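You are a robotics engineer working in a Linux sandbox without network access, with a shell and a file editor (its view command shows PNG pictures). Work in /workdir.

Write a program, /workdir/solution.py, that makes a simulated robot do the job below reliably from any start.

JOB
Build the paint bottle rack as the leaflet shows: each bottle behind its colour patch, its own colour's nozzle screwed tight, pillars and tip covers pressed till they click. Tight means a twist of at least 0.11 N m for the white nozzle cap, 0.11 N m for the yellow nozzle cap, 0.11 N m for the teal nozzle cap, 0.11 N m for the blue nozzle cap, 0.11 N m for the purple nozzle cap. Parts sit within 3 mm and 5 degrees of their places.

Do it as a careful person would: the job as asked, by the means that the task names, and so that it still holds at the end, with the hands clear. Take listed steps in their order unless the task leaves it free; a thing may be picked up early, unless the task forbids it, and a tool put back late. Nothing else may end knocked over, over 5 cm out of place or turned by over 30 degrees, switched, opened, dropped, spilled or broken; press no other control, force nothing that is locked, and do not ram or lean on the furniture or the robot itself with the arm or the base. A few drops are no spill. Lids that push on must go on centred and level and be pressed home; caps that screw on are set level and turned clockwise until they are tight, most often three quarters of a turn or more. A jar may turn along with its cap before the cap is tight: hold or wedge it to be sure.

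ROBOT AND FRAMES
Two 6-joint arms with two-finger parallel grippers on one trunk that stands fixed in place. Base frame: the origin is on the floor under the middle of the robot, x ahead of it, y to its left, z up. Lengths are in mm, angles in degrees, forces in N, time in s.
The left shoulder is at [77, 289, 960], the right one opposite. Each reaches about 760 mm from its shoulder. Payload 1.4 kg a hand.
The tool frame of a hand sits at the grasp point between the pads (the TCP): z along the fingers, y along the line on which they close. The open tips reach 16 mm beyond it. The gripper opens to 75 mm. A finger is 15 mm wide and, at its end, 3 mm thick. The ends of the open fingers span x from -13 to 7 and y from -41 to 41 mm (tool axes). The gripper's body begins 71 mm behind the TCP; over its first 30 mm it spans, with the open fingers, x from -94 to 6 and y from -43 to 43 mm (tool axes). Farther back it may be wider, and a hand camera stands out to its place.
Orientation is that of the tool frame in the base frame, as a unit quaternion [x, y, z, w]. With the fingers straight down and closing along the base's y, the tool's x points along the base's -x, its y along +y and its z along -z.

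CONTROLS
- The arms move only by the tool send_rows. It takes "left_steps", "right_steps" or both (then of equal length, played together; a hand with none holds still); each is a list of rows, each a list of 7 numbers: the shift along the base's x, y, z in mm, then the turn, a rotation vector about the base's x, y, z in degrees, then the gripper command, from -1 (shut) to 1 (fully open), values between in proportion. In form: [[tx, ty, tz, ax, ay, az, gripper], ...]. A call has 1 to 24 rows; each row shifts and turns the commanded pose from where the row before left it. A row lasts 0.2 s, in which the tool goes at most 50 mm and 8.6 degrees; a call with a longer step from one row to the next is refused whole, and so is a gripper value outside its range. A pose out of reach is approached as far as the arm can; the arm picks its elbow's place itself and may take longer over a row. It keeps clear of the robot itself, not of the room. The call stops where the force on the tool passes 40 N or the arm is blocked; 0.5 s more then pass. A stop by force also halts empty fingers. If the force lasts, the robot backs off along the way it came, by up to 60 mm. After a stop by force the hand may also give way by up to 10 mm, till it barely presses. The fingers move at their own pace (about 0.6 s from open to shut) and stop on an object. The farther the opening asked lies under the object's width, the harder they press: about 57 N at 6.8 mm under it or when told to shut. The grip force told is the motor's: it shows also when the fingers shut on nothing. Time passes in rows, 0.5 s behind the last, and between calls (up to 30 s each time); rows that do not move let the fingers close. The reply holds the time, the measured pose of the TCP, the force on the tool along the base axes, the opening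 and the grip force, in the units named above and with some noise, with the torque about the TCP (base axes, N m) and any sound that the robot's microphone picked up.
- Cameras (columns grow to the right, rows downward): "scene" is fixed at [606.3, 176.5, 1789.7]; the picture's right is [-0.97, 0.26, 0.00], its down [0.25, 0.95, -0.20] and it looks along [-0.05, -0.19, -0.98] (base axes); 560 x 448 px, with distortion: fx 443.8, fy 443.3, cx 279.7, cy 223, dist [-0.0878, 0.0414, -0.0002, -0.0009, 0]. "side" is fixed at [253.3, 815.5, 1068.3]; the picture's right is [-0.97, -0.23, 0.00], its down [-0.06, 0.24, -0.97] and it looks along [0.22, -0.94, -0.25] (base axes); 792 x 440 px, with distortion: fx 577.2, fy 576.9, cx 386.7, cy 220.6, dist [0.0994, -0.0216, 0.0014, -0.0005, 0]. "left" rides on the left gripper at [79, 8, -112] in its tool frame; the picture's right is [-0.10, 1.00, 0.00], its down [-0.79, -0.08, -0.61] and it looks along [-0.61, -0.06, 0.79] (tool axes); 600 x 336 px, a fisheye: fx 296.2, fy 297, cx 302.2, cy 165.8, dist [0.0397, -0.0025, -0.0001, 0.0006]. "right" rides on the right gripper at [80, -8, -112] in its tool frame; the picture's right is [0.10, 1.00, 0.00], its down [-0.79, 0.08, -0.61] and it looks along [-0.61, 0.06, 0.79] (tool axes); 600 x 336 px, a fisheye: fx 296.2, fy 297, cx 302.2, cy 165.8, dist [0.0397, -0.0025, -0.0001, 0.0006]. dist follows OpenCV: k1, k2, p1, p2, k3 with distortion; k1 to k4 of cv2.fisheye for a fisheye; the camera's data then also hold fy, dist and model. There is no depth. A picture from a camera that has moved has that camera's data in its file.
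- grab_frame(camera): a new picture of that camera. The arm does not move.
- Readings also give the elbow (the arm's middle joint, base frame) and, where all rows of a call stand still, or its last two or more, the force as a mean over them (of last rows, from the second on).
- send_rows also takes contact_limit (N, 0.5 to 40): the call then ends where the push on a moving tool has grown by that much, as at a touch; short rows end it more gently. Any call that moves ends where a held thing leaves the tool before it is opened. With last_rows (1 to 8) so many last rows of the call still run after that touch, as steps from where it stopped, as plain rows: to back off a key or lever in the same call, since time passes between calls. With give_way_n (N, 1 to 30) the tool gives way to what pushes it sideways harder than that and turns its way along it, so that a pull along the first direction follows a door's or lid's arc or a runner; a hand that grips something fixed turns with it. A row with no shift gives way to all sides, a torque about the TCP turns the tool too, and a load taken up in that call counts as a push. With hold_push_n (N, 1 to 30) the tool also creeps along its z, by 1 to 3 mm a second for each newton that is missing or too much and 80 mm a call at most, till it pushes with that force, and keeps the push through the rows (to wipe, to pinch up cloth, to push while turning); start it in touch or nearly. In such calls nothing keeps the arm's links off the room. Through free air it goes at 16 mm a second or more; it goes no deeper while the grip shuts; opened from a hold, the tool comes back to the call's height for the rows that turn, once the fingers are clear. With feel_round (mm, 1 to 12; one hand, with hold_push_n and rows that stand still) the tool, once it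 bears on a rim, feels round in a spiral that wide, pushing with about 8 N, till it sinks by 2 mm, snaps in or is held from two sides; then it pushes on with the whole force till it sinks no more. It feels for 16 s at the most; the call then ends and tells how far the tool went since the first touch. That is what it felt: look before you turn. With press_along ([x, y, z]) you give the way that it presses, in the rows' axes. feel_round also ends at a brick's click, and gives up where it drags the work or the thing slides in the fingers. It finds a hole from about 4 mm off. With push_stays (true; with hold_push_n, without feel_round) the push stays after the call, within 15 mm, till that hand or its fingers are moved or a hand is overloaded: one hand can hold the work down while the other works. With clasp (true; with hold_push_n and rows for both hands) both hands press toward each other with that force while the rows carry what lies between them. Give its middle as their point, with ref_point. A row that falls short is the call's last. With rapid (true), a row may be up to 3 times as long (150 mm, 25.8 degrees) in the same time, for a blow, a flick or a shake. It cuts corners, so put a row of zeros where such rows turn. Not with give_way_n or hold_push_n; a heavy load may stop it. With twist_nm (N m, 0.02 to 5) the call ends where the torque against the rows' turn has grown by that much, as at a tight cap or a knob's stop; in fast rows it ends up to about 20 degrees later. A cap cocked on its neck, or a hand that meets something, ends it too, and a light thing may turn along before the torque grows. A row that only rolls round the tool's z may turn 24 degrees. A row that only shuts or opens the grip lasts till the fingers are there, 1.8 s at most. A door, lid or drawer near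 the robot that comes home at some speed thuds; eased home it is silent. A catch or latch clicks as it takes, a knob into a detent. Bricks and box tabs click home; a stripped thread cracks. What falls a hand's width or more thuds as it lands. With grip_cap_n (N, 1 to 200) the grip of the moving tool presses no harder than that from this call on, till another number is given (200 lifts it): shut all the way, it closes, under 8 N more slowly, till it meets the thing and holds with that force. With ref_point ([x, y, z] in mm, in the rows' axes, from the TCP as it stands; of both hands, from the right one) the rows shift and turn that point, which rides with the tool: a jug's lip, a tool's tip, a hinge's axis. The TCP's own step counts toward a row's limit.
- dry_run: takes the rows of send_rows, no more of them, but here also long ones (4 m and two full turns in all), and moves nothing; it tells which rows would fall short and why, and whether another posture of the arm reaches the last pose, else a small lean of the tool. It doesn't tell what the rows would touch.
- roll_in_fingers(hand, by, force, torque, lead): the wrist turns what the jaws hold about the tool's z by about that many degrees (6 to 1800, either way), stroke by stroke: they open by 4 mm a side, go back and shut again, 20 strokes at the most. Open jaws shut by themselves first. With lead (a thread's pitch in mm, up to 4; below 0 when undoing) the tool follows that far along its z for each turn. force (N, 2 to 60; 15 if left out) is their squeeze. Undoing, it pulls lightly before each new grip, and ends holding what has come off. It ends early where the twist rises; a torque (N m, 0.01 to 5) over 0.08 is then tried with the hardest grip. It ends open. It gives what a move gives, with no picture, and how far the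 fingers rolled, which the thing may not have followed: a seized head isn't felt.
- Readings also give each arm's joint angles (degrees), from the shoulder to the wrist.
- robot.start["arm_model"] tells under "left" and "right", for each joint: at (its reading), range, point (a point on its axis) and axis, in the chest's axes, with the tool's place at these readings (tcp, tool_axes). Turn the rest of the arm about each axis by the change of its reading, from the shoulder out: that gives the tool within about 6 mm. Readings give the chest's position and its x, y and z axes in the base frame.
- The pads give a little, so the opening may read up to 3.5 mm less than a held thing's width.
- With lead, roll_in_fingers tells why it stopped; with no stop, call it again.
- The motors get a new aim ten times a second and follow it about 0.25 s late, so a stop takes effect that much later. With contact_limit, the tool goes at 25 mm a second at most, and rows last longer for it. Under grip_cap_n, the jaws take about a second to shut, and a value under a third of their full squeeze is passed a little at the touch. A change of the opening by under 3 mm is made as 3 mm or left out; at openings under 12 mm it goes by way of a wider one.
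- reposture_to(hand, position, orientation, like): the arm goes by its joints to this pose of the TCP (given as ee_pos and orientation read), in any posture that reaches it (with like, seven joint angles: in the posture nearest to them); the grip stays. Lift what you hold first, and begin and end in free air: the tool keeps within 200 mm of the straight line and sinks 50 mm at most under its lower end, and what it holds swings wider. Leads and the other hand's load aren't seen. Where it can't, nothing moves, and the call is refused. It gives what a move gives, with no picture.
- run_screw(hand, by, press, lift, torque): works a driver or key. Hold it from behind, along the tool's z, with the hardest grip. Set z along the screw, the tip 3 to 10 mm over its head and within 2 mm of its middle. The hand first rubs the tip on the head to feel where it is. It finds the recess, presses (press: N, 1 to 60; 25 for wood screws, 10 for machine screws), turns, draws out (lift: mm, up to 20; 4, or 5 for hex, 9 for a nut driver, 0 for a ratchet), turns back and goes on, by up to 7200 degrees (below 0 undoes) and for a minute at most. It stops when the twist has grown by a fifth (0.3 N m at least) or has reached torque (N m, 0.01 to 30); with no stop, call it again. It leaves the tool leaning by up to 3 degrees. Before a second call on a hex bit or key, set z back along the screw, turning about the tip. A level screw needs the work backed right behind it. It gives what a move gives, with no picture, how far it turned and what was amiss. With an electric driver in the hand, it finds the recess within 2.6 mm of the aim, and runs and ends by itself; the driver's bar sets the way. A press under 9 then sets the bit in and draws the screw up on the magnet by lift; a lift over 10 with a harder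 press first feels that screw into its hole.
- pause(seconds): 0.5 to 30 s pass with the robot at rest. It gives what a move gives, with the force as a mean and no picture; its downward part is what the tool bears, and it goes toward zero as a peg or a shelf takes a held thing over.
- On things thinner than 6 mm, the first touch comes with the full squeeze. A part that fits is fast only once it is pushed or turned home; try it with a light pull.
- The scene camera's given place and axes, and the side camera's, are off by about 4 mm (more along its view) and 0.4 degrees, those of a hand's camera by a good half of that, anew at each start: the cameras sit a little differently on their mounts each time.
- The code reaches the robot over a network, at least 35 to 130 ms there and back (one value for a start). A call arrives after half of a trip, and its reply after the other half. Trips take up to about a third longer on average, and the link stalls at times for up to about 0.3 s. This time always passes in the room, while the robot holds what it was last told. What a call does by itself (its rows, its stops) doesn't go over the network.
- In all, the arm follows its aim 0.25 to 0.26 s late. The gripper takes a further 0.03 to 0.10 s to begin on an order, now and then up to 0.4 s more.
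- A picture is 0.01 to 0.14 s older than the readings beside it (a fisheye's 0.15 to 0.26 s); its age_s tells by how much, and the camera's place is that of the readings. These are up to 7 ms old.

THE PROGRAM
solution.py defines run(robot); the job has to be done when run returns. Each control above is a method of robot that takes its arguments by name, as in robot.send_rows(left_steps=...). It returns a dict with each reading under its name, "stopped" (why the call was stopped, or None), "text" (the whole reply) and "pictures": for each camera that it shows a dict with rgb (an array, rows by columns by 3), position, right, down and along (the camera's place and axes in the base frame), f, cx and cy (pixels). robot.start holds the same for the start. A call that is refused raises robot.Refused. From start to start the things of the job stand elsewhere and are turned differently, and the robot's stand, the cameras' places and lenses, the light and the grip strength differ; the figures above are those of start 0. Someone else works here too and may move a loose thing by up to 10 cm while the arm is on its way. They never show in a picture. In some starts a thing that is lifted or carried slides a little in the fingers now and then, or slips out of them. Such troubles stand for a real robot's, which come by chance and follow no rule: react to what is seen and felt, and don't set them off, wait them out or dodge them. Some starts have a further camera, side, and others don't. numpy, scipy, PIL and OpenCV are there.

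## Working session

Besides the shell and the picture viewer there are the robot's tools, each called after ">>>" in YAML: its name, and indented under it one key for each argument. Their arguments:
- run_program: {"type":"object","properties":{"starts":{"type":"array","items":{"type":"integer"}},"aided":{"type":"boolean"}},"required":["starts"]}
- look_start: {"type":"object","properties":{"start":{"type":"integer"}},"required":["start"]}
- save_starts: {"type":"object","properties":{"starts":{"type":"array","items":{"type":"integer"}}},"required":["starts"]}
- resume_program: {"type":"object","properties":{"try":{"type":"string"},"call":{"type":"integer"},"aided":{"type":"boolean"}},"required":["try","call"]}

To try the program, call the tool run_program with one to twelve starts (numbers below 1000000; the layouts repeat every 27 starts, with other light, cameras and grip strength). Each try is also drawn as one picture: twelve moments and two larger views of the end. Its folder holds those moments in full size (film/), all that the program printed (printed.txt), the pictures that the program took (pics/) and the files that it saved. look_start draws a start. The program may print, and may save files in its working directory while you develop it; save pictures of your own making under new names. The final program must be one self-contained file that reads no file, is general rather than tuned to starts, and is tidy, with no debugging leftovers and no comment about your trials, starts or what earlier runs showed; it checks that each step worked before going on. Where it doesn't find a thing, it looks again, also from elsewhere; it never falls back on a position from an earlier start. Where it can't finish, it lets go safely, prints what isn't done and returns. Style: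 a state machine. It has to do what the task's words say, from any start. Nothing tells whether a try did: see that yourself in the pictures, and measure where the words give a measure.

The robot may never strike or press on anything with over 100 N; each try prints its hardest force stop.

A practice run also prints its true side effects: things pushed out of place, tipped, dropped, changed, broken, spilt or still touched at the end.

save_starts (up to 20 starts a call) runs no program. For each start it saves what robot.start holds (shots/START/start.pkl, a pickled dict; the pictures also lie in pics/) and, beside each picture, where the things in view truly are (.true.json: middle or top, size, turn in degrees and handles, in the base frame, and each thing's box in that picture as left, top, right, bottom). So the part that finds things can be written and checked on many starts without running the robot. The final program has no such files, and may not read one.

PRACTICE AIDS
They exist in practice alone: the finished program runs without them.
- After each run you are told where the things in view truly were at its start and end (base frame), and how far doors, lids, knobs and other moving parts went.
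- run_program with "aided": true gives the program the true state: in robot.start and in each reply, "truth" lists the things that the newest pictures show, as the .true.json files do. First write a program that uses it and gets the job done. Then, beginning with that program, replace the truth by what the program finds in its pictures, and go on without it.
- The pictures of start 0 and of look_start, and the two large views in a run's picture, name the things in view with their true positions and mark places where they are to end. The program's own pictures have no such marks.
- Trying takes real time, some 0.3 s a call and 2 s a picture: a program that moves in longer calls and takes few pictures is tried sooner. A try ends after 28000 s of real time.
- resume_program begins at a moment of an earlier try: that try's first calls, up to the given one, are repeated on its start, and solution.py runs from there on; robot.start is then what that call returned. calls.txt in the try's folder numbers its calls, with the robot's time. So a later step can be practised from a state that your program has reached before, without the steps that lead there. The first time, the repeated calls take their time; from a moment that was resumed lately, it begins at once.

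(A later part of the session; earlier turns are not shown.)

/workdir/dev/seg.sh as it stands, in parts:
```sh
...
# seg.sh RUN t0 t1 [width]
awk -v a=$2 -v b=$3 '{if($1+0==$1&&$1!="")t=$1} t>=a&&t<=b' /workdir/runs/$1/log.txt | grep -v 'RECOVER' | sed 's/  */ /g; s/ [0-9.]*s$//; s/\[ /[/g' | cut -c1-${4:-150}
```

>>> run_program:
  starts: [145,146,148,150,151,152]

```text
start 145: the program ran to its end; ended at 3041 s after 1954 calls; force stops 0; side effects: none; picture: runs/038_start145/film.png
truly, at the start (base frame, mm): rack deck middle [450.0, 70.0, 738.0], turned -90.0 degrees; white square bottle middle [422.0, 290.0, 774.0], turned -104.0 degrees; yellow square bottle middle [524.0, 304.0, 774.0], turned -97.0 degrees; teal square bottle middle [444.0, 370.0, 774.0], turned -83.0 degrees; blue square bottle middle [702.0, 338.0, 774.0], turned -83.0 degrees; purple square bottle middle [512.0, 401.0, 774.0], turned -105.0 degrees; rack pillar middle [540.0, 238.0, 729.0], turned -73.0 degrees; rack pillar middle [533.0, 164.0, 729.0], turned 128.0 degrees; rack pillar middle [532.0, 55.0, 747.0], turned -102.0 degrees; rack pillar middle [541.0, -36.0, 729.0], turned 80.0 degrees; white nozzle cap middle [747.0, -222.0, 735.0], turned 177.0 degrees; white tip cover middle [692.0, -226.0, 729.0], turned -121.0 degrees; yellow nozzle cap middle [474.0, -282.0, 735.0], turned -170.0 degrees; yellow tip cover middle [610.0, -278.0, 729.0], turned -74.0 degrees; teal nozzle cap middle [541.0, -151.0, 735.0], turned -179.0 degrees; teal tip cover middle [610.0, -197.0, 729.0], turned -93.0 degrees
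truly, at the end (base frame, mm): rack deck middle [638.0, 71.0, 788.0], turned -90.0 degrees; white square bottle middle [640.0, 191.0, 796.0], turned -90.0 degrees; yellow square bottle middle [640.0, 131.0, 796.0], turned -90.0 degrees; teal square bottle middle [639.0, 70.0, 796.0], turned -90.0 degrees; blue square bottle middle [638.0, 10.0, 796.0], turned -90.0 degrees; purple square bottle middle [638.0, -49.0, 796.0], turned -91.0 degrees; rack pillar middle [620.0, -91.0, 769.0], turned 132.0 degrees; rack pillar middle [622.0, 231.0, 769.0], turned 96.0 degrees; rack pillar middle [658.0, 231.0, 769.0], turned -72.0 degrees; rack pillar middle [656.0, -91.0, 769.0], turned 154.0 degrees; white nozzle cap middle [640.0, 191.0, 859.0], turned -25.0 degrees; white tip cover middle [640.0, 191.0, 877.0], turned -67.0 degrees; yellow nozzle cap middle [640.0, 131.0, 859.0], turned 51.0 degrees; yellow tip cover middle [640.0, 131.0, 877.0], turned -28.0 degrees; teal nozzle cap middle [639.0, 70.0, 859.0], turned 46.0 degrees; teal tip cover middle [639.0, 70.0, 877.0], turned -94.0 degrees

start 146: the program ran to its end; ended at 3338 s after 2060 calls; force stops 0; side effects: none; picture: runs/038_start146/film.png
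truly, at the start (base frame, mm): rack deck middle [450.0, -80.0, 738.0], turned -90.0 degrees; white square bottle middle [527.0, 93.0, 774.0], turned -102.0 degrees; yellow square bottle middle [426.0, 141.0, 774.0], turned -123.0 degrees; teal square bottle middle [440.0, 213.0, 774.0], turned 43.0 degrees; blue square bottle middle [728.0, 167.0, 774.0], turned 84.0 degrees; purple square bottle middle [558.0, 168.0, 774.0], turned -62.0 degrees; rack pillar middle [530.0, 29.0, 729.0], turned 19.0 degrees; rack pillar middle [535.0, -89.0, 747.0], turned -90.0 degrees; rack pillar middle [545.0, -131.0, 747.0], turned -92.0 degrees; rack pillar middle [529.0, -189.0, 729.0], turned 31.0 degrees; white nozzle cap middle [434.0, -418.0, 735.0], turned 159.0 degrees; white tip cover middle [505.0, -327.0, 729.0], turned -114.0 degrees; yellow nozzle cap middle [639.0, -309.0, 735.0], turned -127.0 degrees; yellow tip cover middle [620.0, -392.0, 727.0], turned -60.0 degrees; teal nozzle cap middle [703.0, -382.0, 735.0], turned -4.0 degrees; teal tip cover middle [467.0, -357.0, 727.0], turned 113.0 degrees
truly, at the end (base frame, mm): rack deck middle [639.0, -79.0, 788.0], turned -90.0 degrees; white square bottle middle [639.0, 40.0, 796.0], turned -90.0 degrees; yellow square bottle middle [639.0, -19.0, 796.0], turned 180.0 degrees; teal square bottle middle [639.0, -80.0, 796.0], turned 0.0 degrees; blue square bottle middle [640.0, -140.0, 796.0], turned 0.0 degrees; purple square bottle middle [640.0, -200.0, 796.0], turned -90.0 degrees; rack pillar middle [622.0, 81.0, 769.0], turned -34.0 degrees; rack pillar middle [658.0, -241.0, 769.0], turned -101.0 degrees; rack pillar middle [658.0, 81.0, 769.0], turned -53.0 degrees; rack pillar middle [622.0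, -241.0, 769.0], turned -100.0 degrees; white nozzle cap middle [639.0, 40.0, 859.0], turned -7.0 degrees; white tip cover middle [639.0, 40.0, 877.0], turned -74.0 degrees; yellow nozzle cap middle [639.0, -19.0, 859.0], turned -43.0 degrees; yellow tip cover middle [639.0, -19.0, 877.0], turned 128.0 degrees; teal nozzle cap middle [640.0, -80.0, 859.0], turned -50.0 degrees; teal tip cover middle [640.0, -80.0, 877.0], turned -176.0 degrees

start 148: the program ran to its end; ended at 2094 s after 1461 calls; force stops 0; side effects: none; picture: runs/038_start148/film.png
truly, at the start (base frame, mm): rack deck middle [277.0, 62.0, 738.0], turned -90.0 degrees; white square bottle middle [375.0, 178.0, 774.0], turned -118.0 degrees; yellow square bottle middle [377.0, 249.0, 774.0], turned -82.0 degrees; teal square bottle middle [292.0, 301.0, 774.0], turned -129.0 degrees; blue square bottle middle [581.0, 241.0, 774.0], turned -134.0 degrees; purple square bottle middle [366.0, 319.0, 774.0], turned -58.0 degrees; rack pillar middle [355.0, 25.0, 729.0], turned -143.0 degrees; rack pillar middle [375.0, 91.0, 747.0], turned -88.0 degrees; rack pillar middle [358.0, -31.0, 747.0], turned -98.0 degrees; rack pillar middle [469.0, -218.0, 729.0], turned -26.0 degrees; white nozzle cap middle [357.0, -328.0, 735.0], turned 31.0 degrees; white tip cover middle [448.0, -271.0, 729.0], turned -94.0 degrees; yellow nozzle cap middle [384.0, -152.0, 735.0], turned 125.0 degrees; yellow tip cover middle [486.0, -306.0, 727.0], turned -53.0 degrees; teal nozzle cap middle [298.0, -159.0, 735.0], turned -80.0 degrees; teal tip cover middle [441.0, -312.0, 727.0], turned 81.0 degrees
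truly, at the end (base frame, mm): rack deck middle [489.0, 20.0, 788.0], turned -90.0 degrees; white square bottle middle [488.0, 138.0, 796.0], turned -90.0 degrees; yellow square bottle middle [489.0, 80.0, 796.0], turned -90.0 degrees; teal square bottle middle [489.0, 20.0, 796.0], turned -180.0 degrees; blue square bottle middle [490.0, -41.0, 796.0], turned -90.0 degrees; purple square bottle middle [490.0, -101.0, 796.0], turned -90.0 degrees; rack pillar middle [472.0, -141.0, 769.0], turned 146.0 degrees; rack pillar middle [508.0, 181.0, 769.0], turned -102.0 degrees; rack pillar middle [508.0, -141.0, 769.0], turned -123.0 degrees; rack pillar middle [472.0, 181.0, 769.0], turned -132.0 degrees; white nozzle cap middle [488.0, 138.0, 859.0], turned 46.0 degrees; white tip cover middle [488.0, 138.0, 877.0], turned -53.0 degrees; yellow nozzle cap middle [489.0, 80.0, 859.0], turned 39.0 degrees; yellow tip cover middle [489.0, 80.0, 877.0], turned -135.0 degrees; teal nozzle cap middle [489.0, 20.0, 859.0], turned 19.0 degrees; teal tip cover middle [489.0, 20.0, 877.0], turned -145.0 degrees

start 150: the program ran to its end; ended at 2364 s after 1613 calls; force stops 0; side effects: none; picture: runs/038_start150/film.png
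truly, at the start (base frame, mm): rack deck middle [340.0, 21.0, 738.0], turned -87.0 degrees; white square bottle middle [318.0, 238.0, 774.0], turned -95.0 degrees; yellow square bottle middle [400.0, 275.0, 774.0], turned -103.0 degrees; teal square bottle middle [336.0, 350.0, 774.0], turned -124.0 degrees; blue square bottle middle [554.0, 256.0, 774.0], turned -80.0 degrees; purple square bottle middle [508.0, 349.0, 774.0], turned -97.0 degrees; rack pillar middle [421.0, 132.0, 729.0], turned -55.0 degrees; rack pillar middle [437.0, 31.0, 729.0], turned 144.0 degrees; rack pillar middle [452.0, -92.0, 747.0], turned -91.0 degrees; rack pillar middle [578.0, -225.0, 729.0], turned 78.0 degrees; white nozzle cap middle [353.0, -197.0, 735.0], turned 66.0 degrees; white tip cover middle [515.0, -217.0, 727.0], turned 28.0 degrees; yellow nozzle cap middle [429.0, -225.0, 735.0], turned -103.0 degrees; yellow tip cover middle [537.0, -259.0, 729.0], turned -70.0 degrees; teal nozzle cap middle [687.0, -256.0, 735.0], turned 13.0 degrees; teal tip cover middle [485.0, -306.0, 729.0], turned -107.0 degrees
truly, at the end (base frame, mm): rack deck middle [539.0, 21.0, 788.0], turned -90.0 degrees; white square bottle middle [540.0, 140.0, 796.0], turned -90.0 degrees; yellow square bottle middle [539.0, 80.0, 796.0], turned -90.0 degrees; teal square bottle middle [540.0, 20.0, 796.0], turned -90.0 degrees; blue square bottle middle [540.0, -40.0, 796.0], turned -90.0 degrees; purple square bottle middle [540.0, -100.0, 796.0], turned -90.0 degrees; rack pillar middle [522.0, -141.0, 769.0], turned 146.0 degrees; rack pillar middle [558.0, -141.0, 769.0], turned -173.0 degrees; rack pillar middle [558.0, 181.0, 769.0], turned -51.0 degrees; rack pillar middle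 [522.0, 181.0, 769.0], turned -162.0 degrees; white nozzle cap middle [540.0, 140.0, 859.0], turned 43.0 degrees; white tip cover middle [540.0, 140.0, 877.0], turned -155.0 degrees; yellow nozzle cap middle [539.0, 80.0, 859.0], turned 28.0 degrees; yellow tip cover middle [539.0, 80.0, 877.0], turned -29.0 degrees; teal nozzle cap middle [540.0, 20.0, 859.0], turned 54.0 degrees; teal tip cover middle [540.0, 20.0, 877.0], turned -73.0 degrees

start 151: the program ran to its end; ended at 3125 s after 2095 calls; force stops 0; side effects: none; picture: runs/038_start151/film.png
truly, at the start (base frame, mm): rack deck middle [384.0, 42.0, 738.0], turned -92.0 degrees; white square bottle middle [378.0, 319.0, 774.0], turned -87.0 degrees; yellow square bottle middle [466.0, 294.0, 774.0], turned -105.0 degrees; teal square bottle middle [410.0, 401.0, 774.0], turned -98.0 degrees; blue square bottle middle [581.0, 295.0, 774.0], turned -63.0 degrees; purple square bottle middle [562.0, 367.0, 774.0], turned -84.0 degrees; rack pillar middle [473.0, 236.0, 747.0], turned -69.0 degrees; rack pillar middle [472.0, 97.0, 729.0], turned -116.0 degrees; rack pillar middle [506.0, 16.0, 747.0], turned -88.0 degrees; rack pillar middle [610.0, -167.0, 729.0], turned 170.0 degrees; white nozzle cap middle [670.0, -248.0, 735.0], turned -117.0 degrees; white tip cover middle [444.0, -151.0, 729.0], turned -90.0 degrees; yellow nozzle cap middle [380.0, -270.0, 735.0], turned 176.0 degrees; yellow tip cover middle [619.0, -245.0, 727.0], turned -124.0 degrees; teal nozzle cap middle [462.0, -66.0, 735.0], turned -110.0 degrees; teal tip cover middle [347.0, -207.0, 729.0], turned -88.0 degrees
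truly, at the end (base frame, mm): rack deck middle [589.0, 71.0, 788.0], turned -90.0 degrees; white square bottle middle [590.0, 192.0, 796.0], turned -90.0 degrees; yellow square bottle middle [590.0, 131.0, 796.0], turned -90.0 degrees; teal square bottle middle [590.0, 70.0, 796.0], turned -90.0 degrees; blue square bottle middle [589.0, 10.0, 796.0], turned -90.0 degrees; purple square bottle middle [588.0, -51.0, 796.0], turned -90.0 degrees; rack pillar middle [571.0, 231.0, 769.0], turned -114.0 degrees; rack pillar middle [572.0, -91.0, 769.0], turned 145.0 degrees; rack pillar middle [608.0, 231.0, 769.0], turned -47.0 degrees; rack pillar middle [608.0, -91.0, 769.0], turned -84.0 degrees; white nozzle cap middle [590.0, 192.0, 859.0], turned 23.0 degrees; white tip cover middle [590.0, 192.0, 877.0], turned -55.0 degrees; yellow nozzle cap middle [590.0, 131.0, 859.0], turned -33.0 degrees; yellow tip cover middle [590.0, 131.0, 877.0], turned -180.0 degrees; teal nozzle cap middle [590.0, 70.0, 859.0], turned -10.0 degrees; teal tip cover middle [590.0, 70.0, 877.0], turned -51.0 degrees

start 152: the program ran to its end; ended at 2647 s after 1797 calls; force stops 0; side effects: none; picture: runs/038_start152/film.png
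truly, at the start (base frame, mm): rack deck middle [333.0, 42.0, 738.0], turned -94.0 degrees; white square bottle middle [321.0, 263.0, 774.0], turned -109.0 degrees; yellow square bottle middle [395.0, 261.0, 774.0], turned -84.0 degrees; teal square bottle middle [341.0, 331.0, 774.0], turned -78.0 degrees; blue square bottle middle [539.0, 321.0, 774.0], turned -144.0 degrees; purple square bottle middle [521.0, 249.0, 774.0], turned 124.0 degrees; rack pillar middle [431.0, 108.0, 729.0], turned -169.0 degrees; rack pillar middle [440.0, 8.0, 729.0], turned -2.0 degrees; rack pillar middle [412.0, -61.0, 747.0], turned -85.0 degrees; rack pillar middle [495.0, -203.0, 729.0], turned -30.0 degrees; white nozzle cap middle [477.0, -328.0, 735.0], turned -156.0 degrees; white tip cover middle [480.0, -280.0, 729.0], turned -116.0 degrees; yellow nozzle cap middle [739.0, -265.0, 735.0], turned 108.0 degrees; yellow tip cover middle [556.0, -300.0, 729.0], turned -65.0 degrees; teal nozzle cap middle [387.0, -232.0, 735.0], turned -141.0 degrees; teal tip cover middle [313.0, -176.0, 729.0], turned -114.0 degrees
truly, at the end (base frame, mm): rack deck middle [539.0, 20.0, 788.0], turned -90.0 degrees; white square bottle middle [539.0, 140.0, 796.0], turned -90.0 degrees; yellow square bottle middle [540.0, 81.0, 796.0], turned -91.0 degrees; teal square bottle middle [539.0, 20.0, 796.0], turned -90.0 degrees; blue square bottle middle [540.0, -40.0, 796.0], turned -90.0 degrees; purple square bottle middle [539.0, -101.0, 796.0], turned 90.0 degrees; rack pillar middle [558.0, -141.0, 769.0], turned -131.0 degrees; rack pillar middle [522.0, -141.0, 769.0], turned 142.0 degrees; rack pillar middle [558.0, 181.0, 769.0], turned -29.0 degrees; rack pillar middle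 [522.0, 181.0, 769.0], turned -86.0 degrees; white nozzle cap middle [539.0, 140.0, 859.0], turned -35.0 degrees; white tip cover middle [539.0, 140.0, 877.0], turned -74.0 degrees; yellow nozzle cap middle [540.0, 81.0, 859.0], turned 49.0 degrees; yellow tip cover middle [540.0, 81.0, 877.0], turned -23.0 degrees; teal nozzle cap middle [539.0, 20.0, 859.0], turned -45.0 degrees; teal tip cover middle [539.0, 20.0, 877.0], turned -83.0 degrees
```

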